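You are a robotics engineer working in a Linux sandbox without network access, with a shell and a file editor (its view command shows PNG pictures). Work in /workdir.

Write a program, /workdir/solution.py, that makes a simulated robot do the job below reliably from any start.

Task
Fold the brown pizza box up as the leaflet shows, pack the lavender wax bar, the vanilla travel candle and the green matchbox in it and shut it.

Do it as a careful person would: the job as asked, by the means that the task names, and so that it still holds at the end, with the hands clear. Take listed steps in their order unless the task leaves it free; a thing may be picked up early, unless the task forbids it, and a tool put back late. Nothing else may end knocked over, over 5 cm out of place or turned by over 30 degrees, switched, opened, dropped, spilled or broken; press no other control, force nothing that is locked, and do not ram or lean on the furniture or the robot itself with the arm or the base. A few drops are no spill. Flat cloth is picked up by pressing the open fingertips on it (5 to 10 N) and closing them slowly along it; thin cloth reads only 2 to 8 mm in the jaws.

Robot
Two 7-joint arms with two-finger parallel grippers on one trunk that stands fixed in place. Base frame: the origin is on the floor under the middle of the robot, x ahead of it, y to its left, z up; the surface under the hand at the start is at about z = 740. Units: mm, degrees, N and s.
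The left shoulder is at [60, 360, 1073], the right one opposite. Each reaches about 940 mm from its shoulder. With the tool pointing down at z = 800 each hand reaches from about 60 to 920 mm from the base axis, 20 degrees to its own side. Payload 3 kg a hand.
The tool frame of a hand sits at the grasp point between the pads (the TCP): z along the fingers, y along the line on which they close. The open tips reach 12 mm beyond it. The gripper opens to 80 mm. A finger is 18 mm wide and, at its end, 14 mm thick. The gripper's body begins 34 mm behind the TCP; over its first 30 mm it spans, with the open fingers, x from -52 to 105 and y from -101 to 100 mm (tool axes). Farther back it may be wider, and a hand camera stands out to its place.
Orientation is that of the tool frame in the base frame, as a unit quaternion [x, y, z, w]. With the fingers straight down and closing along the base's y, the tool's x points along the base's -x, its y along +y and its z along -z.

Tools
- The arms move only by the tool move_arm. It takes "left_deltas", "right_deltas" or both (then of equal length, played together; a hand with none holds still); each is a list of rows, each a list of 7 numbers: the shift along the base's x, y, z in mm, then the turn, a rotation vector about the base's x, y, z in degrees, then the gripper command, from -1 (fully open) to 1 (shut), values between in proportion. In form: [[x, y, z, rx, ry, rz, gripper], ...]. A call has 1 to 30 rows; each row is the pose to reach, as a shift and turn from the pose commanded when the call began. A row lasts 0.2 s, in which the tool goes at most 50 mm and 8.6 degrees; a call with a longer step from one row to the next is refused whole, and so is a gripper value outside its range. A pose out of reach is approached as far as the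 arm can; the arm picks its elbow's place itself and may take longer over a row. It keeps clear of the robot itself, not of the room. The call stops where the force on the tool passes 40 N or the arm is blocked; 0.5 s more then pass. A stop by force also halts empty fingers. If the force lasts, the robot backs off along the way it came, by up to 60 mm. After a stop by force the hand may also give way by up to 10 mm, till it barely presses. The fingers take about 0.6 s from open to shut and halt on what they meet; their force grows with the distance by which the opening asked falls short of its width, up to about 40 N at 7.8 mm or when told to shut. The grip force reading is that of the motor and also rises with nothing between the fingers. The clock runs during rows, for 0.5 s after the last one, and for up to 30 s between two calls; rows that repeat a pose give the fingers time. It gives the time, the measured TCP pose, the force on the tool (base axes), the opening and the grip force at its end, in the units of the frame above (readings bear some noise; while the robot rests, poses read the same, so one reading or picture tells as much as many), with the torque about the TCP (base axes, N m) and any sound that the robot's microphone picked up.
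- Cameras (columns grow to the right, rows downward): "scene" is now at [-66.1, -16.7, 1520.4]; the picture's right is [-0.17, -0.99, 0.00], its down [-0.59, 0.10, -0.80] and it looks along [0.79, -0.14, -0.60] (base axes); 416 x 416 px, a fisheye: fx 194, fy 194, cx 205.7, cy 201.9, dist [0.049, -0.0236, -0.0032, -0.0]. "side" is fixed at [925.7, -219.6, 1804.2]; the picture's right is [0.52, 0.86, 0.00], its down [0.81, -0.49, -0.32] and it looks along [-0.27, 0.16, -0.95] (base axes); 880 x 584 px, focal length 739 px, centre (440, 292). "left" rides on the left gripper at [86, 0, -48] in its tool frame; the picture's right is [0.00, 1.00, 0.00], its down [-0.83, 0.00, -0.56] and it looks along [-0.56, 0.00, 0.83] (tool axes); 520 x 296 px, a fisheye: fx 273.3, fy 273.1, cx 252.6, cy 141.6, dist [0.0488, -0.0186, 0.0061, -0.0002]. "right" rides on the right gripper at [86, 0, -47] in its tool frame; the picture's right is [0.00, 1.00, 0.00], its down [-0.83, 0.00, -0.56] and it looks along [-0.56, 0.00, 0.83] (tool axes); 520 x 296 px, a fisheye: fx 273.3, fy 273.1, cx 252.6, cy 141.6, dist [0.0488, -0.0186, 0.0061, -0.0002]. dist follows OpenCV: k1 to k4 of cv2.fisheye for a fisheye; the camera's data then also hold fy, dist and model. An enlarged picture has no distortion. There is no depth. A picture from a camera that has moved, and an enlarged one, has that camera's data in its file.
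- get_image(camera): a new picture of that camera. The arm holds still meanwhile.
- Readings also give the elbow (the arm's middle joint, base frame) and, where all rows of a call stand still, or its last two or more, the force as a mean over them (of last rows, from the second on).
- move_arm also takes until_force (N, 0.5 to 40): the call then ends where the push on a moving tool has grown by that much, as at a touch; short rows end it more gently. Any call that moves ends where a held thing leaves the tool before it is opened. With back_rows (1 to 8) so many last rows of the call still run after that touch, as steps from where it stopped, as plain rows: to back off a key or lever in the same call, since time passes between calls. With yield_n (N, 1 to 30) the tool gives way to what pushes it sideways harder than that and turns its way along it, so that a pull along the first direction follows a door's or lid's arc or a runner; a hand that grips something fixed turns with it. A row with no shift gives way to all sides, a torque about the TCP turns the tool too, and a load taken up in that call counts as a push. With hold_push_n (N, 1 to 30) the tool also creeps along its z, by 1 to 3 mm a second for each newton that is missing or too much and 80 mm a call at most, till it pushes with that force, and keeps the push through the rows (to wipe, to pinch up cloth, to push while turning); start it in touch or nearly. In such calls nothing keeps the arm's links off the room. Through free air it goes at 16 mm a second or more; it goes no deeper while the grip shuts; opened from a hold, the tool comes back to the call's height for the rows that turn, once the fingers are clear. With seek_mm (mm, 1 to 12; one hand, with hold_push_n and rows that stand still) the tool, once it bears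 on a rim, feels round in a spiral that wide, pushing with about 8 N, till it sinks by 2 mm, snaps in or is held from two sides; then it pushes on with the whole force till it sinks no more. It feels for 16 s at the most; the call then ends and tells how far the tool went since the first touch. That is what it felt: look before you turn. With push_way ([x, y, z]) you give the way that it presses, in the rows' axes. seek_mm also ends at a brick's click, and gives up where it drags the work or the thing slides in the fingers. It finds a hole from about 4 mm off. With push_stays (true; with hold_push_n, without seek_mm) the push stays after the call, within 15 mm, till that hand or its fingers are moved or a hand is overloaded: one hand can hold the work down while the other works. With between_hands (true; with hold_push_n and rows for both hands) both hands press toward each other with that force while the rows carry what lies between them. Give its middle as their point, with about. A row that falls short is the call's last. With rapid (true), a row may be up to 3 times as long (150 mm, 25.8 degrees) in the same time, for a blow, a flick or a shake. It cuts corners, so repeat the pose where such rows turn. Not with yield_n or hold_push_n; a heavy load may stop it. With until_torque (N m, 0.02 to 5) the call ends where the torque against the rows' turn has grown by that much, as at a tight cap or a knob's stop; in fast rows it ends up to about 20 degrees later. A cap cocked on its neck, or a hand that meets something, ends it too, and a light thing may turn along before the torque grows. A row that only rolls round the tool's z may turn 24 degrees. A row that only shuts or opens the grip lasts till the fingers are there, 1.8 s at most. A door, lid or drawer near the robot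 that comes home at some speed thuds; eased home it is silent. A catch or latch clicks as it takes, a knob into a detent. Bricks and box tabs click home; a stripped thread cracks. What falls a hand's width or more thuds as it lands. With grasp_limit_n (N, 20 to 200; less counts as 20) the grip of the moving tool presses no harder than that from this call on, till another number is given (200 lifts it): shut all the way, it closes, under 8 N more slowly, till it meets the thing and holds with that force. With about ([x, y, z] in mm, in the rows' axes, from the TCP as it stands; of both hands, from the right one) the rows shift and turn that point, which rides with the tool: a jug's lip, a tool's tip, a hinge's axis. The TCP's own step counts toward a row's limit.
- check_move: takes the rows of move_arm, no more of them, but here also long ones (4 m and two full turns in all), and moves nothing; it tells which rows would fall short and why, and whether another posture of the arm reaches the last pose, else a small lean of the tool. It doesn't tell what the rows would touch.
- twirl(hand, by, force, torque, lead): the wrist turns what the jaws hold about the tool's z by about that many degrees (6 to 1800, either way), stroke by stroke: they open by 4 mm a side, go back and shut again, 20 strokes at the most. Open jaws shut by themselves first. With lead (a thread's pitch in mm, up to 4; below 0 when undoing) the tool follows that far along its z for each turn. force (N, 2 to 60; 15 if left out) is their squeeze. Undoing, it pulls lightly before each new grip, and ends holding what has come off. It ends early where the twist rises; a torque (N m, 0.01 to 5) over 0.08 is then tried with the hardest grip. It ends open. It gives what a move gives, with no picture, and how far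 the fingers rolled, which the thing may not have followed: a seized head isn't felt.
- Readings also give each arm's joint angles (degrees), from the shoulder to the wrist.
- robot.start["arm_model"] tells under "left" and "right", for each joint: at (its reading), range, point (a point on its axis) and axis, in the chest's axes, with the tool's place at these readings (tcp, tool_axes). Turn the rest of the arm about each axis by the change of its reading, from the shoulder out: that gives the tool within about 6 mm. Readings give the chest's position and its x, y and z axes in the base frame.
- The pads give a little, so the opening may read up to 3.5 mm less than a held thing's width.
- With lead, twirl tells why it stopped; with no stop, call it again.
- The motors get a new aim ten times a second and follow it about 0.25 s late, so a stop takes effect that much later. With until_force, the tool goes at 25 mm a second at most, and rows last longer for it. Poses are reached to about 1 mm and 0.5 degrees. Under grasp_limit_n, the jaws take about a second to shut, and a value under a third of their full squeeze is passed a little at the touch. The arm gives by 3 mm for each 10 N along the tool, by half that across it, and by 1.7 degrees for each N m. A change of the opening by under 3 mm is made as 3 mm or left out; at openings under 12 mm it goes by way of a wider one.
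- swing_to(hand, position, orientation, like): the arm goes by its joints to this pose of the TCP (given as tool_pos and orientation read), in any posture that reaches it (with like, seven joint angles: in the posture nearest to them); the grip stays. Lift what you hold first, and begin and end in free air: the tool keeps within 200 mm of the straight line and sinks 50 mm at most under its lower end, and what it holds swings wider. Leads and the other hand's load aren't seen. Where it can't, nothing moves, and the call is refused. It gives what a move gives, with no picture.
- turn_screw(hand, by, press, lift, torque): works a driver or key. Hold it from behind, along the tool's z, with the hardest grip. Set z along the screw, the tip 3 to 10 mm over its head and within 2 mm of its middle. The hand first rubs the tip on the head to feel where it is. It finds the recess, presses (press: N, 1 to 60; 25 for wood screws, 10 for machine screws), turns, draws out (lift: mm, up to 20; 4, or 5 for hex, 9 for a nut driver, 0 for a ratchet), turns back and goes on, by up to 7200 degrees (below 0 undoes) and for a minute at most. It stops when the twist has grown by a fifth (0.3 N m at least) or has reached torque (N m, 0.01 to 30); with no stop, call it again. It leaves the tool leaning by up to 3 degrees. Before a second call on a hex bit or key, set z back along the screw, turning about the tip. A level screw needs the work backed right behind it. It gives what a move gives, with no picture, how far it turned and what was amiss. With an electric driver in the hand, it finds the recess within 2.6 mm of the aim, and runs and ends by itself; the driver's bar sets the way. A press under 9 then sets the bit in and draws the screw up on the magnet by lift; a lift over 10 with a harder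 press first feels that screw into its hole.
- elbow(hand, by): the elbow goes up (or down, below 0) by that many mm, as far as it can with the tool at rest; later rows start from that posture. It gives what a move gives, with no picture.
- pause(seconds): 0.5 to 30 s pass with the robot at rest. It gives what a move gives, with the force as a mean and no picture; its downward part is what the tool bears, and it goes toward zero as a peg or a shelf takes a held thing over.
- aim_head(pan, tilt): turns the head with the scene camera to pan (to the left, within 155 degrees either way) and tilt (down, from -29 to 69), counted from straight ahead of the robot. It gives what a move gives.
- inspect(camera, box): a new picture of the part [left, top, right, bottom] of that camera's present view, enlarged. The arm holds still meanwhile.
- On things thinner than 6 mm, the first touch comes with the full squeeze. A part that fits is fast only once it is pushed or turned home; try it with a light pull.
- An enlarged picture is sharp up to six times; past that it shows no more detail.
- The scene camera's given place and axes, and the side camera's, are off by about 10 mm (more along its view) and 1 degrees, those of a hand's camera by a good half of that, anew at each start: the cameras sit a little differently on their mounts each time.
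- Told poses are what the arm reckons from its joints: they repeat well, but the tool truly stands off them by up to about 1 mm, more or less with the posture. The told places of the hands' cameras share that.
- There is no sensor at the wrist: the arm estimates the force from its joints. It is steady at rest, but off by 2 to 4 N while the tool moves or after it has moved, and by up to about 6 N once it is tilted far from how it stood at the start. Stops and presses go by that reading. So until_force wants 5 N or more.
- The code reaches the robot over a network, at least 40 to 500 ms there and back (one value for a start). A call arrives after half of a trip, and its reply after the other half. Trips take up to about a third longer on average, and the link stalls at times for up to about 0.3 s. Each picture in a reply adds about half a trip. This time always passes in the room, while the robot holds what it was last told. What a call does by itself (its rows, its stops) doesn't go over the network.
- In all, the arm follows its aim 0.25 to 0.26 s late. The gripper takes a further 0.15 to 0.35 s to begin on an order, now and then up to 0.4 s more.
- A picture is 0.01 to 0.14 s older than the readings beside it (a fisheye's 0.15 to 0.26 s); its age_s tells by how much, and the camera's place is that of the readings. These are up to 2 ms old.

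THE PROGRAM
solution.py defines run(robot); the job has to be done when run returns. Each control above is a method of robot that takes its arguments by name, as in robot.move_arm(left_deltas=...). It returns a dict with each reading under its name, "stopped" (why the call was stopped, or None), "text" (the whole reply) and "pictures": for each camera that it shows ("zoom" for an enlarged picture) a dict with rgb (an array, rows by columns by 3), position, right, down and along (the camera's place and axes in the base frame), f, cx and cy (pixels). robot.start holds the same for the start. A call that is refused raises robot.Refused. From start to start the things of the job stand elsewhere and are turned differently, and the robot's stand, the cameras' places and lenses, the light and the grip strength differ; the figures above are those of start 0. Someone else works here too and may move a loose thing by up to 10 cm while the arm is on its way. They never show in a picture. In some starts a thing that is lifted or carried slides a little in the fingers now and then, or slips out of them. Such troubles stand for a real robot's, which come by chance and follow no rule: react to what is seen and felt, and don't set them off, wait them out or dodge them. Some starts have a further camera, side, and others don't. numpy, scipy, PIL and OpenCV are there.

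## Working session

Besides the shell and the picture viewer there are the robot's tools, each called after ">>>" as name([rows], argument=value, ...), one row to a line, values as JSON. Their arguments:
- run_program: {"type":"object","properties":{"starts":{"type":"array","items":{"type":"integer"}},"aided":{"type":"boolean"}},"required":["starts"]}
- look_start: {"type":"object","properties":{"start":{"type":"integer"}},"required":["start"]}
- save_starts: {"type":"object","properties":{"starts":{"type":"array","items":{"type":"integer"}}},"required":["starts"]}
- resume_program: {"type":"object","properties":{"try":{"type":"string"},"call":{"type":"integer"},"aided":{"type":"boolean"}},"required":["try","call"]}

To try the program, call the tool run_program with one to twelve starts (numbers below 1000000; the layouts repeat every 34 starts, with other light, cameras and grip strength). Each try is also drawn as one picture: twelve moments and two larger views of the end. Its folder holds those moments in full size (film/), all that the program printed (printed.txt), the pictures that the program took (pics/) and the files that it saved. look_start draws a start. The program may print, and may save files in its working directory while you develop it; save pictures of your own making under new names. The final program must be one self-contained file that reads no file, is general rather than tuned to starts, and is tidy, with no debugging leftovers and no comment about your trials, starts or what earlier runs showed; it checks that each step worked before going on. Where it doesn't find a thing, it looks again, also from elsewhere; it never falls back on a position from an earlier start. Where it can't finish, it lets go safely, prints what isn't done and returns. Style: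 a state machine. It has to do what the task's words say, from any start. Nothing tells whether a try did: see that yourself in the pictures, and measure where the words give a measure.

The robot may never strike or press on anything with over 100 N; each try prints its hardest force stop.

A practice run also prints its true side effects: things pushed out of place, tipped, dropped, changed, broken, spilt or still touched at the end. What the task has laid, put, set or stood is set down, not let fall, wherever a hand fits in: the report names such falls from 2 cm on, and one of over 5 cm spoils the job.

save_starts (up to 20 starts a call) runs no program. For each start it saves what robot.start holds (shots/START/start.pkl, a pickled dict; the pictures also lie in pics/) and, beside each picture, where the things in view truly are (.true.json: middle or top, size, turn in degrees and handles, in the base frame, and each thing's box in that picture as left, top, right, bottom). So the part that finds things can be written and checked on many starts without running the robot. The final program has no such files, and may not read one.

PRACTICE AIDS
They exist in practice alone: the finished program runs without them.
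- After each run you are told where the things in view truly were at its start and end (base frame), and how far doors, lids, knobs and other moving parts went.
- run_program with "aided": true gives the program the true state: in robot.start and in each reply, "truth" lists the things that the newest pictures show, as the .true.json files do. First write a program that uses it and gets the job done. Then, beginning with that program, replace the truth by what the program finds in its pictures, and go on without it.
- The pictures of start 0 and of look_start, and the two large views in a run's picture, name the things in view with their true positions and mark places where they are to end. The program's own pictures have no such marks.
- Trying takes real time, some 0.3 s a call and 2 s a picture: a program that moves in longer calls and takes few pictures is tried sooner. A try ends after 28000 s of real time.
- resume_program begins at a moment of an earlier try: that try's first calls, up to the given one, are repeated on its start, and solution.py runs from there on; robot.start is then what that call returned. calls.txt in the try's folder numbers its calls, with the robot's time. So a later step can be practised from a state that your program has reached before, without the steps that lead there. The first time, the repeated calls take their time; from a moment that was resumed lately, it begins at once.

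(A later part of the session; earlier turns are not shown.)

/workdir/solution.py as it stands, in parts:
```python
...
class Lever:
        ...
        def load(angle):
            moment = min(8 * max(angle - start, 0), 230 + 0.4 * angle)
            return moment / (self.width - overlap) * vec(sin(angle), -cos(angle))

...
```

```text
truly, at the end (base frame, mm): brown pizza box middle [612.0, 49.0, 741.0], turned -4.0 degrees; lavender wax bar middle [644.0, 59.0, 752.0], turned 87.0 degrees; brown pizza box inside top [612.0, 51.0, 743.0], turned -4.0 degrees; vanilla travel candle middle [577.0, 28.0, 754.0], turned 3.0 degrees; green matchbox middle [581.0, 89.0, 751.0], turned -93.0 degrees; brown pizza box wall top middle [607.0, -34.0, 790.0], turned to 89.4 degrees (shut 90.0, open 0.0); brown pizza box lid flap middle [607.0, -26.0, 771.0], turned to 87.3 degrees (shut 90.0, open 0.0); brown pizza box front wall middle [607.0, -37.0, 766.0], turned to 89.4 degrees (shut 90.0, open 0.0); brown pizza box inner wall middle [607.0, -30.0, 766.0], turned to 89.8 degrees (shut 90.0, open 0.0); brown pizza box right front ear middle [659.0, -37.0, 766.0], turned to 89.6 degrees (shut 90.0, open 0.0); brown pizza box left front ear middle [554.0, -31.0, 766.0], turned to 89.6 degrees (shut 90.0, open 0.0); brown pizza box back wall middle [617.0, 137.0, 766.0], turned to 87.3 degrees (shut 90.0, open 0.0); brown pizza box lid middle [612.0, 57.0, 790.0], turned to 92.2 degrees (shut 90.0, open 0.0); brown pizza box left back ear middle [562.0, 136.0, 766.0], turned to 89.4 degrees (shut 90.0, open 0.0); brown pizza box right back ear middle [672.0, 129.0, 766.0], turned to 89.4 degrees (shut 90.0, open 0.0); brown pizza box right lid wing middle [687.0, 49.0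, 772.0], turned to 96.0 degrees (shut 90.0, open 0.0)
truly, parts that move: brown pizza box left lid wing turns from 90 (shut) to 0 (open) degrees: 0 at the start, -0.2 to 158.8 on the way, 93.8 at the end; brown pizza box left back ear turns from 90 (shut) to 0 (open) degrees: 0 at the start, 0 to 154.4 on the way, 89.4 at the end; brown pizza box lid turns from 90 (shut) to 0 (open) degrees: 0 at the start, -0.6 to 92.2 on the way, 92.2 at the end; brown pizza box back wall turns from 90 (shut) to 0 (open) degrees: -0 at the start, -0.3 to 90.5 on the way, 87.3 at the end; brown pizza box lid flap turns from 90 (shut) to 0 (open) degrees: 0 at the start, -0.1 to 108.4 on the way, 87.3 at the end; brown pizza box left side turns from 90 (shut) to 0 (open) degrees: 0 at the start, -0.1 to 128.9 on the way, 89.2 at the end; brown pizza box right lid wing turns from 90 (shut) to 0 (open) degrees: 0 at the start, 0 to 162.7 on the way, 96 at the end; brown pizza box right back ear turns from 90 (shut) to 0 (open) degrees: 0 at the start, -4 to 156.2 on the way, 89.4 at the end
The box is folded, packed and shut.

start 226: the program ran to its end; ended at 983 s after 605 calls; force stops 0; side effects: none; picture: runs/085_start226/film.png
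truly, at the start (base frame, mm): brown pizza box middle [639.0, 37.0, 741.0], turned 11.0 degrees; lavender wax bar middle [755.0, -343.0, 749.0], turned -101.0 degrees; brown pizza box inside top [639.0, 39.0, 743.0], turned 11.0 degrees; vanilla travel candle middle [650.0, -362.0, 751.0], turned -59.0 degrees; green matchbox middle [746.0, -196.0, 748.0], turned -45.0 degrees; brown pizza box left back ear middle [515.0, 126.0, 741.0], turned to 0.0 degrees (shut 90.0, open 0.0); brown pizza box left side middle [535.0, 17.0, 741.0], turned to 0.0 degrees (shut 90.0, open 0.0); brown pizza box back wall middle [618.0, 146.0, 741.0], turned to -0.0 degrees (shut 90.0, open 0.0); brown pizza box left lid wing middle [504.0, 235.0, 741.0], turned to 0.0 degrees (shut 90.0, open 0.0); brown pizza box lid middle [598.0, 250.0, 741.0], turned to 0.0 degrees (shut 90.0, open 0.0); brown pizza box left front ear middle [557.0, -93.0, 741.0], turned to -0.0 degrees (shut 90.0, open 0.0); brown pizza box front wall middle [660.0, -71.0, 741.0], turned to -0.0 degrees (shut 90.0, open 0.0); brown pizza box right back ear middle [722.0, 166.0, 741.0], turned to 0.0 degrees (shut 90.0, open 0.0); brown pizza box right side middle [743.0, 57.0, 741.0], turned to 0.0 degrees (shut 90.0, open 0.0); brown pizza box wall top middle [665.0, -98.0, 741.0], turned to -0.0 degrees (shut 90.0, open 0.0); brown pizza box right lid wing middle [691.0, 271.0, 741.0], turned to 0.0 degrees (shut 90.0, open 0.0)
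truly, at the end (base frame, mm): brown pizza box middle [611.0, 49.0, 741.0], turned -3.0 degrees; lavender wax bar middle [643.0, 59.0, 752.0], turned -93.0 degrees; brown pizza box inside top [611.0, 51.0, 743.0], turned -3.0 degrees; vanilla travel candle middle [576.0, 28.0, 754.0], turned -151.0 degrees; green matchbox middle [580.0, 90.0, 751.0], turned -93.0 degrees; brown pizza box wall top middle [607.0, -34.0, 790.0], turned to 89.4 degrees (shut 90.0, open 0.0); brown pizza box front wall middle [607.0, -38.0, 766.0], turned to 89.4 degrees (shut 90.0, open 0.0); brown pizza box lid flap middle [608.0, -26.0, 770.0], turned to 87.0 degrees (shut 90.0, open 0.0); brown pizza box inner wall middle [607.0, -31.0, 766.0], turned to 89.7 degrees (shut 90.0, open 0.0); brown pizza box right front ear middle [660.0, -37.0, 766.0], turned to 89.6 degrees (shut 90.0, open 0.0); brown pizza box left front ear middle [555.0, -32.0, 766.0], turned to 89.6 degrees (shut 90.0, open 0.0); brown pizza box back wall middle [616.0, 137.0, 766.0], turned to 87.4 degrees (shut 90.0, open 0.0); brown pizza box lid middle [612.0, 56.0, 789.0], turned to 92.6 degrees (shut 90.0, open 0.0); brown pizza box left back ear middle [561.0, 135.0, 766.0], turned to 89.4 degrees (shut 90.0, open 0.0); brown pizza box right back ear middle [670.0, 130.0, 766.0], turned to 89.4 degrees (shut 90.0, open 0.0); brown pizza box right lid wing middle [686.0, 49.0, 771.0], turned to 96.2 degrees (shut 90.0, open 0.0)
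truly, parts that move: brown pizza box left back ear turns from 90 (shut) to 0 (open) degrees: 0 at the start, 0 to 154.3 on the way, 89.4 at the end; brown pizza box left side turns from 90 (shut) to 0 (open) degrees: 0 at the start, -0.4 to 128.4 on the way, 89.2 at the end; brown pizza box back wall turns from 90 (shut) to 0 (open) degrees: -0 at the start, -0.1 to 89.8 on the way, 87.4 at the end; brown pizza box left lid wing turns from 90 (shut) to 0 (open) degrees: 0 at the start, 0 to 159 on the way, 94 at the end; brown pizza box lid turns from 90 (shut) to 0 (open) degrees: 0 at the start, -0.7 to 92.6 on the way, 92.6 at the end; brown pizza box left front ear turns from 90 (shut) to 0 (open) degrees: -0 at the start, -0 to 149.6 on the way, 89.6 at the end; brown pizza box front wall turns from 90 (shut) to 0 (open) degrees: -0 at the start, -0 to 90.5 on the way, 89.4 at the end; brown pizza box right back ear turns from 90 (shut) to 0 (open) degrees: 0 at the start, -4.9 to 157.3 on the way, 89.4 at the end
The box is folded, packed and shut.

start 227: the program ran to its end; ended at 1146 s after 614 calls; force stops 0; side effects: none; picture: runs/085_start227/film.png
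truly, at the start (base frame, mm): brown pizza box middle [654.0, 27.0, 741.0], turned -13.0 degrees; lavender wax bar middle [662.0, -213.0, 749.0], turned 6.0 degrees; brown pizza box inside top [654.0, 29.0, 743.0], turned -13.0 degrees; vanilla travel candle middle [637.0, -302.0, 751.0], turned -129.0 degrees; green matchbox middle [809.0, -205.0, 748.0], turned 58.0 degrees; brown pizza box left back ear middle [575.0, 158.0, 741.0], turned to 0.0 degrees (shut 90.0, open 0.0); brown pizza box left side middle [550.0, 50.0, 741.0], turned to 0.0 degrees (shut 90.0, open 0.0); brown pizza box back wall middle [678.0, 135.0, 741.0], turned to -0.0 degrees (shut 90.0, open 0.0); brown pizza box left lid wing middle [608.0, 262.0, 741.0], turned to 0.0 degrees (shut 90.0, open 0.0); brown pizza box lid middle [701.0, 238.0, 741.0], turned to 0.0 degrees (shut 90.0, open 0.0); brown pizza box inner wall middle [618.0, -134.0, 741.0], turned to 0.0 degrees (shut 90.0, open 0.0); brown pizza box left front ear middle [526.0, -60.0, 741.0], turned to -0.0 degrees (shut 90.0, open 0.0); brown pizza box right back ear middle [781.0, 111.0, 741.0], turned to 0.0 degrees (shut 90.0, open 0.0); brown pizza box wall top middle [623.0, -108.0, 741.0], turned to -0.0 degrees (shut 90.0, open 0.0); brown pizza box front wall middle [629.0, -81.0, 741.0], turned to -0.0 degrees (shut 90.0, open 0.0); brown pizza box right side middle [757.0, 4.0, 741.0], turned to 0.0 degrees (shut 90.0, open 0.0)
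truly, at the end (base frame, mm): brown pizza box middle [615.0, 47.0, 741.0], turned -3.0 degrees; lavender wax bar middle [646.0, 58.0, 752.0], turned 87.0 degrees; brown pizza box inside top [615.0, 49.0, 743.0], turned -3.0 degrees; vanilla travel candle middle [579.0, 26.0, 754.0], turned 144.0 degrees; green matchbox middle [584.0, 87.0, 751.0], turned 87.0 degrees; brown pizza box wall top middle [611.0, -37.0, 790.0], turned to 89.3 degrees (shut 90.0, open 0.0); brown pizza box lid flap middle [611.0, -28.0, 772.0], turned to 87.7 degrees (shut 90.0, open 0.0); brown pizza box front wall middle [611.0, -40.0, 766.0], turned to 89.4 degrees (shut 90.0, open 0.0); brown pizza box inner wall middle [611.0, -33.0, 766.0], turned to 89.9 degrees (shut 90.0, open 0.0); brown pizza box right front ear middle [663.0, -39.0, 766.0], turned to 89.6 degrees (shut 90.0, open 0.0); brown pizza box left front ear middle [558.0, -34.0, 766.0], turned to 89.6 degrees (shut 90.0, open 0.0); brown pizza box lid middle [615.0, 54.0, 791.0], turned to 91.8 degrees (shut 90.0, open 0.0); brown pizza box back wall middle [619.0, 134.0, 766.0], turned to 87.4 degrees (shut 90.0, open 0.0); brown pizza box left back ear middle [565.0, 132.0, 766.0], turned to 90.8 degrees (shut 90.0, open 0.0); brown pizza box right back ear middle [674.0, 127.0, 766.0], turned to 90.4 degrees (shut 90.0, open 0.0); brown pizza box right lid wing middle [690.0, 47.0, 772.0], turned to 95.9 degrees (shut 90.0, open 0.0)
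truly, parts that move: brown pizza box left back ear turns from 90 (shut) to 0 (open) degrees: 0 at the start, 0 to 156.5 on the way, 90.8 at the end; brown pizza box left side turns from 90 (shut) to 0 (open) degrees: 0 at the start, -0.2 to 127.5 on the way, 89.7 at the end; brown pizza box back wall turns from 90 (shut) to 0 (open) degrees: -0 at the start, -0.3 to 90.5 on the way, 87.4 at the end; brown pizza box left lid wing turns from 90 (shut) to 0 (open) degrees: 0 at the start, 0 to 159.4 on the way, 94.3 at the end; brown pizza box lid turns from 90 (shut) to 0 (open) degrees: 0 at the start, -0.6 to 91.8 on the way, 91.8 at the end; brown pizza box inner wall turns from 90 (shut) to 0 (open) degrees: 0 at the start, 0 to 107.8 on the way, 89.9 at the end; brown pizza box left front ear turns from 90 (shut) to 0 (open) degrees: -0 at the start, -0 to 149.4 on the way, 89.6 at the end; brown pizza box right back ear turns from 90 (shut) to 0 (open) degrees: 0 at the start, -3.4 to 155.1 on the way, 90.4 at the end
The box is folded, packed and shut.

start 228: the program ran to its end; ended at 946 s after 619 calls; force stops 0; side effects: none; picture: runs/085_start228/film.png
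truly, at the start (base frame, mm): brown pizza box middle [711.0, 31.0, 741.0], turned -7.0 degrees; lavender wax bar middle [781.0, -315.0, 749.0], turned 170.0 degrees; brown pizza box inside top [711.0, 33.0, 743.0], turned -7.0 degrees; vanilla travel candle middle [760.0, -419.0, 751.0], turned 101.0 degrees; green matchbox middle [639.0, -280.0, 748.0], turned 154.0 degrees; brown pizza box left back ear middle [620.0, 153.0, 741.0], turned to 0.0 degrees (shut 90.0, open 0.0); brown pizza box left lid wing middle [643.0, 260.0, 741.0], turned to 0.0 degrees (shut 90.0, open 0.0); brown pizza box back wall middle [724.0, 141.0, 741.0], turned to -0.0 degrees (shut 90.0, open 0.0); brown pizza box left side middle [606.0, 44.0, 741.0], turned to 0.0 degrees (shut 90.0, open 0.0); brown pizza box lid middle [737.0, 245.0, 741.0], turned to 0.0 degrees (shut 90.0, open 0.0); brown pizza box right back ear middle [829.0, 127.0, 741.0], turned to 0.0 degrees (shut 90.0, open 0.0); brown pizza box lid flap middle [750.0, 346.0, 741.0], turned to 0.0 degrees (shut 90.0, open 0.0); brown pizza box right lid wing middle [833.0, 237.0, 741.0], turned to 0.0 degrees (shut 90.0, open 0.0); brown pizza box left front ear middle [592.0, -68.0, 741.0], turned to -0.0 degrees (shut 90.0, open 0.0); brown pizza box right side middle [816.0, 18.0, 741.0], turned to 0.0 degrees (shut 90.0, open 0.0); brown pizza box front wall middle [697.0, -79.0, 741.0], turned to -0.0 degrees (shut 90.0, open 0.0)
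truly, at the end (base frame, mm): brown pizza box middle [661.0, 47.0, 741.0], turned -2.0 degrees; lavender wax bar middle [692.0, 57.0, 752.0], turned 88.0 degrees; brown pizza box inside top [661.0, 49.0, 743.0], turned -2.0 degrees; vanilla travel candle middle [628.0, 25.0, 754.0], turned 10.0 degrees; green matchbox middle [630.0, 86.0, 751.0], turned 88.0 degrees; brown pizza box wall top middle [658.0, -36.0, 790.0], turned to 89.1 degrees (shut 90.0, open 0.0); brown pizza box lid flap middle [659.0, -28.0, 772.0], turned to 87.6 degrees (shut 90.0, open 0.0); brown pizza box front wall middle [658.0, -39.0, 766.0], turned to 89.4 degrees (shut 90.0, open 0.0); brown pizza box inner wall middle [658.0, -32.0, 766.0], turned to 90.1 degrees (shut 90.0, open 0.0); brown pizza box right front ear middle [711.0, -38.0, 766.0], turned to 89.6 degrees (shut 90.0, open 0.0); brown pizza box left front ear middle [606.0, -34.0, 766.0], turned to 89.6 degrees (shut 90.0, open 0.0); brown pizza box lid middle [662.0, 54.0, 790.0], turned to 91.9 degrees (shut 90.0, open 0.0); brown pizza box back wall middle [665.0, 135.0, 766.0], turned to 87.5 degrees (shut 90.0, open 0.0); brown pizza box left back ear middle [610.0, 133.0, 766.0], turned to 89.5 degrees (shut 90.0, open 0.0); brown pizza box right back ear middle [719.0, 128.0, 766.0], turned to 90.8 degrees (shut 90.0, open 0.0); brown pizza box right lid wing middle [737.0, 48.0, 772.0], turned to 95.8 degrees (shut 90.0, open 0.0)
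truly, parts that move: brown pizza box left back ear turns from 90 (shut) to 0 (open) degrees: 0 at the start, 0 to 154.8 on the way, 89.5 at the end; brown pizza box left lid wing turns from 90 (shut) to 0 (open) degrees: 0 at the start, 0 to 160.6 on the way, 94.8 at the end; brown pizza box back wall turns from 90 (shut) to 0 (open) degrees: -0 at the start, -0.3 to 90.3 on the way, 87.5 at the end; brown pizza box left side turns from 90 (shut) to 0 (open) degrees: 0 at the start, -0.2 to 127.8 on the way, 89.1 at the end; brown pizza box lid turns from 90 (shut) to 0 (open) degrees: 0 at the start, -0.7 to 91.9 on the way, 91.9 at the end; brown pizza box right back ear turns from 90 (shut) to 0 (open) degrees: 0 at the start, -3.5 to 157.7 on the way, 90.8 at the end; brown pizza box lid flap turns from 90 (shut) to 0 (open) degrees: 0 at the start, 0 to 109.9 on the way, 87.6 at the end; brown pizza box right lid wing turns from 90 (shut) to 0 (open) degrees: 0 at the start, 0 to 162.2 on the way, 95.8 at the end
The box is folded, packed and shut.

start 229: the program ran to its end; ended at 1223 s after 609 calls; force stops 0; side effects: none; picture: runs/085_start229/film.png
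truly, at the start (base frame, mm): brown pizza box middle [654.0, 154.0, 741.0], turned 23.0 degrees; lavender wax bar middle [731.0, -216.0, 749.0], turned -122.0 degrees; brown pizza box inside top [653.0, 156.0, 743.0], turned 23.0 degrees; vanilla travel candle middle [613.0, -290.0, 751.0], turned 22.0 degrees; green matchbox middle [834.0, -236.0, 748.0], turned -102.0 degrees; brown pizza box back wall middle [610.0, 256.0, 741.0], turned to -0.0 degrees (shut 90.0, open 0.0); brown pizza box right back ear middle [707.0, 297.0, 741.0], turned to 0.0 degrees (shut 90.0, open 0.0); brown pizza box lid middle [569.0, 353.0, 741.0], turned to -0.0 degrees (shut 90.0, open 0.0); brown pizza box right lid wing middle [656.0, 394.0, 741.0], turned to 0.0 degrees (shut 90.0, open 0.0); brown pizza box left back ear middle [513.0, 214.0, 741.0], turned to 0.0 degrees (shut 90.0, open 0.0); brown pizza box right side middle [751.0, 196.0, 741.0], turned to -0.0 degrees (shut 90.0, open 0.0); brown pizza box left lid wing middle [480.0, 319.0, 741.0], turned to 0.0 degrees (shut 90.0, open 0.0); brown pizza box left side middle [556.0, 113.0, 741.0], turned to 0.0 degrees (shut 90.0, open 0.0); brown pizza box lid flap middle [529.0, 446.0, 741.0], turned to 0.0 degrees (shut 90.0, open 0.0); brown pizza box left front ear middle [601.0, 9.0, 741.0], turned to -0.0 degrees (shut 90.0, open 0.0); box leaflet middle [926.0, 379.0, 873.0], turned -86.0 degrees
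truly, at the end (base frame, mm): brown pizza box middle [617.0, 50.0, 741.0], turned -3.0 degrees; lavender wax bar middle [648.0, 60.0, 752.0], turned -93.0 degrees; brown pizza box inside top [618.0, 52.0, 743.0], turned -3.0 degrees; green matchbox middle [587.0, 89.0, 751.0], turned -93.0 degrees; brown pizza box wall top middle [613.0, -34.0, 790.0], turned to 89.2 degrees (shut 90.0, open 0.0); brown pizza box front wall middle [613.0, -37.0, 766.0], turned to 89.4 degrees (shut 90.0, open 0.0); brown pizza box lid flap middle [614.0, -25.0, 769.0], turned to 86.8 degrees (shut 90.0, open 0.0); brown pizza box inner wall middle [613.0, -30.0, 766.0], turned to 89.9 degrees (shut 90.0, open 0.0); brown pizza box right front ear middle [666.0, -36.0, 766.0], turned to 89.6 degrees (shut 90.0, open 0.0); brown pizza box left front ear middle [561.0, -31.0, 766.0], turned to 89.6 degrees (shut 90.0, open 0.0); brown pizza box back wall middle [622.0, 137.0, 766.0], turned to 87.4 degrees (shut 90.0, open 0.0); brown pizza box lid middle [618.0, 57.0, 789.0], turned to 92.8 degrees (shut 90.0, open 0.0); brown pizza box left back ear middle [567.0, 136.0, 766.0], turned to 89.4 degrees (shut 90.0, open 0.0); brown pizza box right back ear middle [676.0, 131.0, 766.0], turned to 89.4 degrees (shut 90.0, open 0.0); brown pizza box right lid wing middle [693.0, 50.0, 771.0], turned to 95.9 degrees (shut 90.0, open 0.0); brown pizza box right side middle [699.0, 46.0, 766.0], turned to 89.2 degrees (shut 90.0, open 0.0)
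truly, parts that move: brown pizza box back wall turns from 90 (shut) to 0 (open) degrees: -0 at the start, -0.3 to 90.5 on the way, 87.4 at the end; brown pizza box right back ear turns from 90 (shut) to 0 (open) degrees: 0 at the start, -3.6 to 157 on the way, 89.4 at the end; brown pizza box lid turns from 90 (shut) to 0 (open) degrees: -0 at the start, -0.5 to 92.8 on the way, 92.8 at the end; brown pizza box right lid wing turns from 90 (shut) to 0 (open) degrees: 0 at the start, 0 to 161.4 on the way, 95.9 at the end; brown pizza box left back ear turns from 90 (shut) to 0 (open) degrees: 0 at the start, 0 to 155.7 on the way, 89.4 at the end; brown pizza box right side turns from 90 (shut) to 0 (open) degrees: -0 at the start, -0 to 137 on the way, 89.2 at the end; brown pizza box left lid wing turns from 90 (shut) to 0 (open) degrees: 0 at the start, 0 to 159.1 on the way, 94.3 at the end; brown pizza box left side turns from 90 (shut) to 0 (open) degrees: 0 at the start, 0 to 128.6 on the way, 89.2 at the end
The box is folded, packed and shut.

start 250: the program ran to its end; ended at 988 s after 610 calls; force stops 0; side effects: none; picture: runs/085_start250/film.png
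truly, at the start (base frame, mm): brown pizza box middle [644.0, -31.0, 741.0], turned 23.0 degrees; lavender wax bar middle [560.0, -413.0, 749.0], turned -19.0 degrees; brown pizza box inside top [644.0, -29.0, 743.0], turned 23.0 degrees; vanilla travel candle middle [581.0, -273.0, 751.0], turned -167.0 degrees; green matchbox middle [698.0, -415.0, 748.0], turned 88.0 degrees; brown pizza box back wall middle [602.0, 71.0, 741.0], turned to -0.0 degrees (shut 90.0, open 0.0); brown pizza box left back ear middle [505.0, 30.0, 741.0], turned to 0.0 degrees (shut 90.0, open 0.0); brown pizza box left side middle [547.0, -72.0, 741.0], turned to 0.0 degrees (shut 90.0, open 0.0); brown pizza box lid middle [561.0, 169.0, 741.0], turned to 0.0 degrees (shut 90.0, open 0.0); brown pizza box right back ear middle [699.0, 112.0, 741.0], turned to 0.0 degrees (shut 90.0, open 0.0); brown pizza box left lid wing middle [471.0, 135.0, 741.0], turned to 0.0 degrees (shut 90.0, open 0.0); brown pizza box right side middle [742.0, 10.0, 741.0], turned to 0.0 degrees (shut 90.0, open 0.0); brown pizza box front wall middle [687.0, -133.0, 741.0], turned to -0.0 degrees (shut 90.0, open 0.0); brown pizza box right lid wing middle [648.0, 209.0, 741.0], turned to 0.0 degrees (shut 90.0, open 0.0); brown pizza box left front ear middle [591.0, -175.0, 741.0], turned to -0.0 degrees (shut 90.0, open 0.0); brown pizza box wall top middle [698.0, -158.0, 741.0], turned to -0.0 degrees (shut 90.0, open 0.0)
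truly, at the end (base frame, mm): brown pizza box middle [567.0, 49.0, 741.0], turned -2.0 degrees; lavender wax bar middle [598.0, 61.0, 752.0], turned -91.0 degrees; vanilla travel candle middle [533.0, 27.0, 754.0], turned 102.0 degrees; green matchbox middle [535.0, 88.0, 751.0], turned 88.0 degrees; brown pizza box wall top middle [563.0, -35.0, 790.0], turned to 89.0 degrees (shut 90.0, open 0.0); brown pizza box front wall middle [563.0, -38.0, 766.0], turned to 89.4 degrees (shut 90.0, open 0.0); brown pizza box lid flap middle [564.0, -27.0, 770.0], turned to 87.1 degrees (shut 90.0, open 0.0); brown pizza box inner wall middle [564.0, -31.0, 766.0], turned to 90.1 degrees (shut 90.0, open 0.0); brown pizza box right front ear middle [616.0, -37.0, 766.0], turned to 89.6 degrees (shut 90.0, open 0.0); brown pizza box left front ear middle [511.0, -33.0, 766.0], turned to 89.6 degrees (shut 90.0, open 0.0); brown pizza box back wall middle [570.0, 136.0, 766.0], turned to 87.4 degrees (shut 90.0, open 0.0); brown pizza box lid middle [567.0, 56.0, 790.0], turned to 92.5 degrees (shut 90.0, open 0.0); brown pizza box left back ear middle [515.0, 134.0, 766.0], turned to 89.4 degrees (shut 90.0, open 0.0); brown pizza box right back ear middle [625.0, 130.0, 766.0], turned to 89.4 degrees (shut 90.0, open 0.0); brown pizza box right lid wing middle [642.0, 50.0, 771.0], turned to 95.2 degrees (shut 90.0, open 0.0); brown pizza box right side middle [648.0, 45.0, 766.0], turned to 89.2 degrees (shut 90.0, open 0.0)
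truly, parts that move: brown pizza box back wall turns from 90 (shut) to 0 (open) degrees: -0 at the start, -0.2 to 90.3 on the way, 87.4 at the end; brown pizza box left back ear turns from 90 (shut) to 0 (open) degrees: 0 at the start, 0 to 154.6 on the way, 89.4 at the end; brown pizza box left side turns from 90 (shut) to 0 (open) degrees: 0 at the start, -0.1 to 127.9 on the way, 89.2 at the end; brown pizza box lid turns from 90 (shut) to 0 (open) degrees: 0 at the start, -0.7 to 92.5 on the way, 92.5 at the end; brown pizza box right back ear turns from 90 (shut) to 0 (open) degrees: 0 at the start, -2.8 to 155.9 on the way, 89.4 at the end; brown pizza box left lid wing turns from 90 (shut) to 0 (open) degrees: 0 at the start, 0 to 160.4 on the way, 94.9 at the end; brown pizza box right side turns from 90 (shut) to 0 (open) degrees: 0 at the start, 0 to 136.5 on the way, 89.2 at the end; brown pizza box front wall turns from 90 (shut) to 0 (open) degrees: -0 at the start, -0.1 to 90.8 on the way, 89.4 at the end
The box is folded, packed and shut.

start 284: the program ran to its end; ended at 1131 s after 605 calls; force stops 0; side effects: none; picture: runs/085_start284/film.png
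truly, at the start (base frame, mm): brown pizza box middle [644.0, -31.0, 741.0], turned 23.0 degrees; lavender wax bar middle [560.0, -413.0, 749.0], turned -19.0 degrees; brown pizza box inside top [644.0, -29.0, 743.0], turned 23.0 degrees; vanilla travel candle middle [581.0, -273.0, 751.0], turned -167.0 degrees; green matchbox middle [698.0, -415.0, 748.0], turned 88.0 degrees; brown pizza box right back ear middle [699.0, 112.0, 741.0], turned to 0.0 degrees (shut 90.0, open 0.0); brown pizza box back wall middle [602.0, 71.0, 741.0], turned to -0.0 degrees (shut 90.0, open 0.0); brown pizza box right lid wing middle [648.0, 209.0, 741.0], turned to 0.0 degrees (shut 90.0, open 0.0); brown pizza box lid middle [561.0, 169.0, 741.0], turned to 0.0 degrees (shut 90.0, open 0.0); brown pizza box right side middle [742.0, 10.0, 741.0], turned to 0.0 degrees (shut 90.0, open 0.0); brown pizza box left back ear middle [505.0, 30.0, 741.0], turned to 0.0 degrees (shut 90.0, open 0.0); brown pizza box left lid wing middle [471.0, 135.0, 741.0], turned to 0.0 degrees (shut 90.0, open 0.0); brown pizza box lid flap middle [522.0, 262.0, 741.0], turned to 0.0 degrees (shut 90.0, open 0.0); brown pizza box left side middle [547.0, -72.0, 741.0], turned to 0.0 degrees (shut 90.0, open 0.0); box leaflet middle [854.0, 340.0, 873.0], turned -85.0 degrees; brown pizza box front wall middle [687.0, -133.0, 741.0], turned to -0.0 degrees (shut 90.0, open 0.0)
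truly, at the end (base frame, mm): brown pizza box middle [564.0, 49.0, 741.0], turned -2.0 degrees; lavender wax bar middle [596.0, 61.0, 752.0], turned -92.0 degrees; brown pizza box inside top [564.0, 51.0, 743.0], turned -2.0 degrees; vanilla travel candle middle [529.0, 28.0, 754.0], turned 102.0 degrees; green matchbox middle [533.0, 89.0, 751.0], turned 88.0 degrees; brown pizza box wall top middle [561.0, -34.0, 790.0], turned to 89.6 degrees (shut 90.0, open 0.0); brown pizza box lid flap middle [561.0, -26.0, 771.0], turned to 87.3 degrees (shut 90.0, open 0.0); brown pizza box front wall middle [561.0, -37.0, 766.0], turned to 89.4 degrees (shut 90.0, open 0.0); brown pizza box inner wall middle [561.0, -30.0, 766.0], turned to 89.6 degrees (shut 90.0, open 0.0); brown pizza box right front ear middle [614.0, -36.0, 766.0], turned to 89.6 degrees (shut 90.0, open 0.0); brown pizza box left front ear middle [508.0, -32.0, 766.0], turned to 89.6 degrees (shut 90.0, open 0.0); brown pizza box lid middle [565.0, 56.0, 790.0], turned to 92.2 degrees (shut 90.0, open 0.0); brown pizza box back wall middle [568.0, 137.0, 766.0], turned to 87.4 degrees (shut 90.0, open 0.0); brown pizza box left back ear middle [513.0, 135.0, 766.0], turned to 89.4 degrees (shut 90.0, open 0.0); brown pizza box right back ear middle [623.0, 130.0, 766.0], turned to 89.4 degrees (shut 90.0, open 0.0); brown pizza box right side middle [646.0, 46.0, 766.0], turned to 89.2 degrees (shut 90.0, open 0.0)
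truly, parts that move: brown pizza box right back ear turns from 90 (shut) to 0 (open) degrees: 0 at the start, -4.5 to 156 on the way, 89.4 at the end; brown pizza box back wall turns from 90 (shut) to 0 (open) degrees: -0 at the start, -0.1 to 90.5 on the way, 87.4 at the end; brown pizza box right lid wing turns from 90 (shut) to 0 (open) degrees: 0 at the start, 0 to 162.2 on the way, 95.8 at the end; brown pizza box lid turns from 90 (shut) to 0 (open) degrees: 0 at the start, -0.5 to 92.2 on the way, 92.2 at the end; brown pizza box right side turns from 90 (shut) to 0 (open) degrees: 0 at the start, 0 to 137.6 on the way, 89.2 at the end; brown pizza box left back ear turns from 90 (shut) to 0 (open) degrees: 0 at the start, 0 to 155.3 on the way, 89.4 at the end; brown pizza box left lid wing turns from 90 (shut) to 0 (open) degrees: 0 at the start, 0 to 160.2 on the way, 94.6 at the end; brown pizza box lid flap turns from 90 (shut) to 0 (open) degrees: 0 at the start, -0.1 to 109.6 on the way, 87.3 at the end
The box is folded, packed and shut.
```

```bash
cd /workdir; cat > dev2/ends.py <<'EOF'
import sys,glob
from PIL import Image, ImageDraw
ds=sorted(glob.glob(f'runs/{int(sys.argv[1]):03d}_start*'))
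W=Image.new('RGB',(1380,230*((len(ds)+2)//3)))
for i,d in enumerate(ds):
    a=Image.open(sorted(glob.glob(d+'/pics/*left*.png'))[-2]).convert('RGB').crop((150,50,370,270)).resize((230,230))
    b=Image.open(sorted(glob.glob(d+'/pics/*zoom*.png'))[-1]).convert('RGB'); w,h=b.size
    b=b.crop((w*0.42,h*0.3,w*0.86,h*0.74)).resize((230,230)); ImageDraw.Draw(a).text((4,4),d[9:],fill='yellow')
    W.paste(a,(460*(i%3),230*(i//3))); W.paste(b,(460*(i%3)+230,230*(i//3)))
W.save('v/end.png')
EOF
python3 dev2/ends.py 85; grep -c swing_to runs/085_start*/calls.txt; cmp solution.py dev2/solution_085.py && echo same
```

```text
runs/085_start220/calls.txt:2
runs/085_start221/calls.txt:0
runs/085_start222/calls.txt:0
runs/085_start223/calls.txt:0
runs/085_start224/calls.txt:0
runs/085_start225/calls.txt:0
runs/085_start226/calls.txt:0
runs/085_start227/calls.txt:0
runs/085_start228/calls.txt:0
runs/085_start229/calls.txt:0
runs/085_start250/calls.txt:0
runs/085_start284/calls.txt:0
same
```

View /workdir/v/end.png

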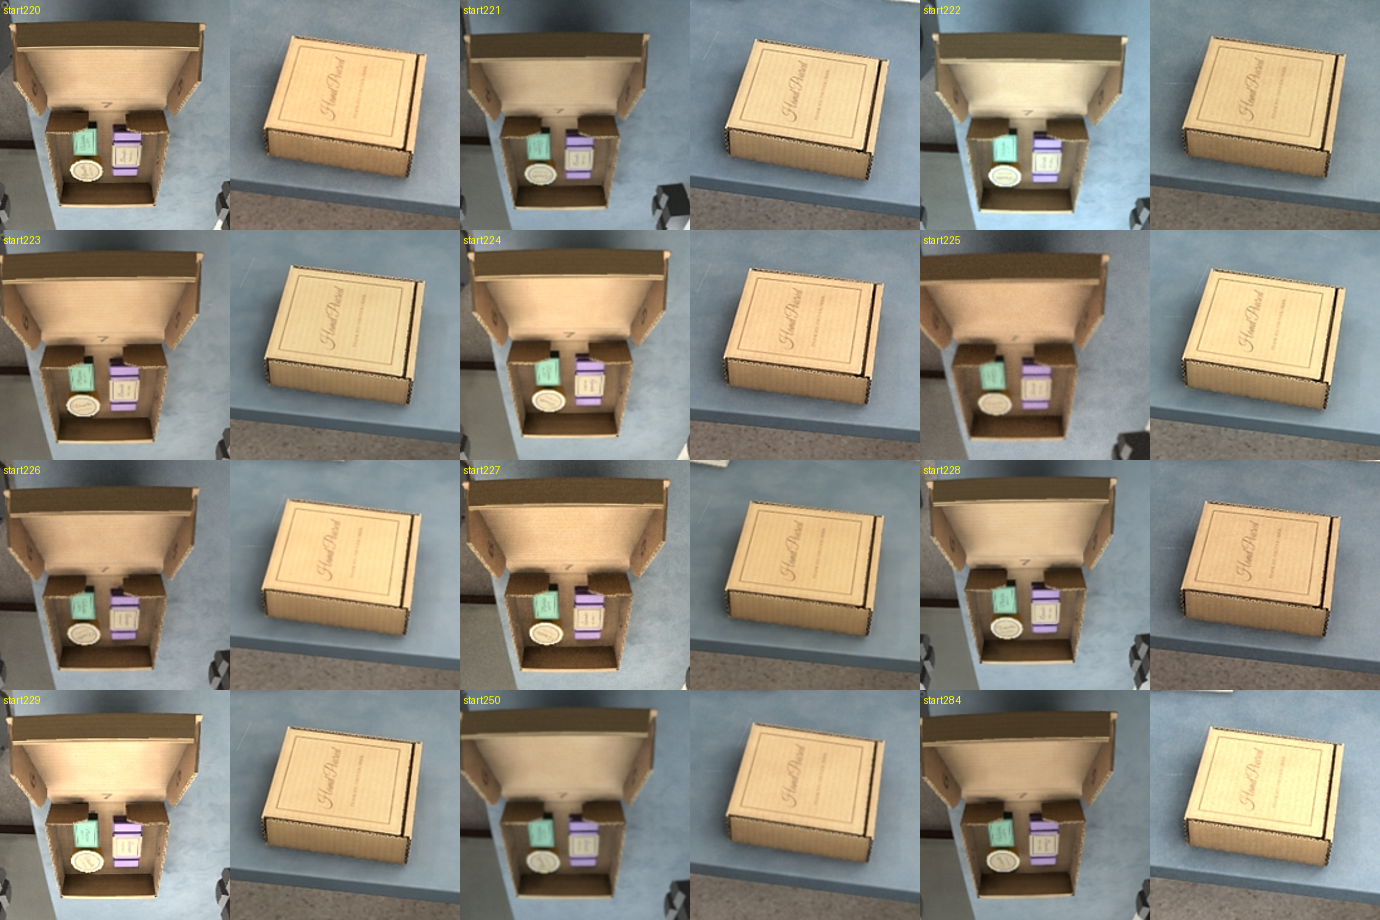

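```bash
cd /workdir; python3 - <<'EOF'
import glob, json
from PIL import Image, ImageDraw
L=sorted(glob.glob('runs/085_start222/pics/*_right.png'))[-9:-1]
W=Image.new('RGB',(1280,366))
for i,p in enumerate(L):
    im=Image.open(p).convert('RGB').resize((320,183)); j=json.load(open(p[:-3]+'json'))
    ImageDraw.Draw(im).text((4,4),p.split('/')[-1]+' '+str([round(x) for x in j.get('position',[])]),fill='yellow'); W.paste(im,(320*(i%4),183*(i//4)))
W.save('v/a.png')
EOF
grep -n -i -E 'open\(|pickle|truth|trial|debug|TODO|run [0-9]|start [0-9]' solution.py; grep -n -E '^(import|from) ' solution.py; tail -14 solution.py
```

```text
673:    def best(panel, trials):
674:        return max([box, *map(box.folded, trials)],
675:                   key=lambda trial: evidence(views, trial) - min(0.4 * abs(trial[panel] - box[panel]), 6))
9:import contextlib
10:import enum
11:from collections import Counter, namedtuple
13:import cv2
14:import numpy as np
15:from scipy.spatial.transform import Rotation
        arms.move(LEFT, lid.behind(90, 51, 25 * spoke(50)), box.pose((30, 110, 178), stance(90, 45)))


def run(robot):
    job, state = Job(robot), State.SURVEY
    try:
        while state is not State.DONE:
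            state = job.step(state)
        print('The box is folded, packed and shut.')
    except GiveUp as reason:
        states = list(State)
        print(f'Stopped: {reason}. Not done:', ', '.join(s.value for s in states[states.index(state):-1]))
        with contextlib.suppress(GiveUp):
            job.clear_hands()
```

View /workdir/v/a.png

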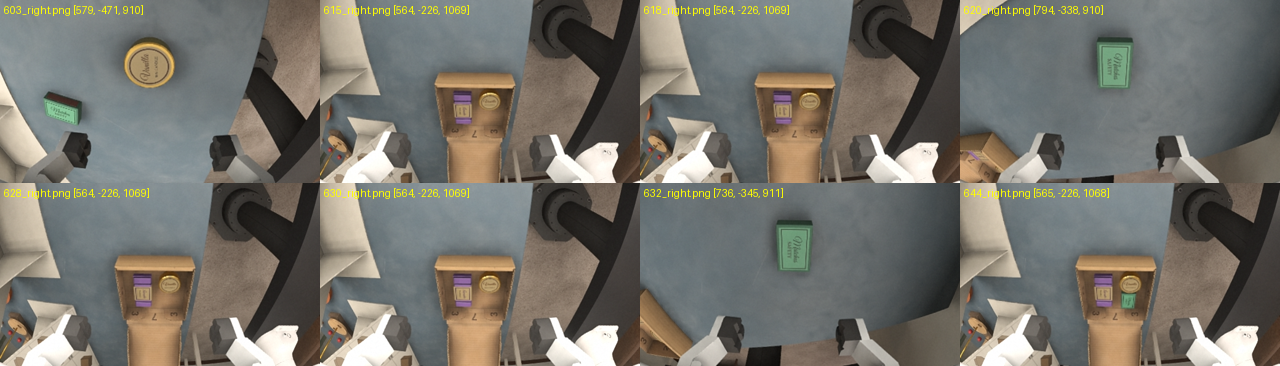

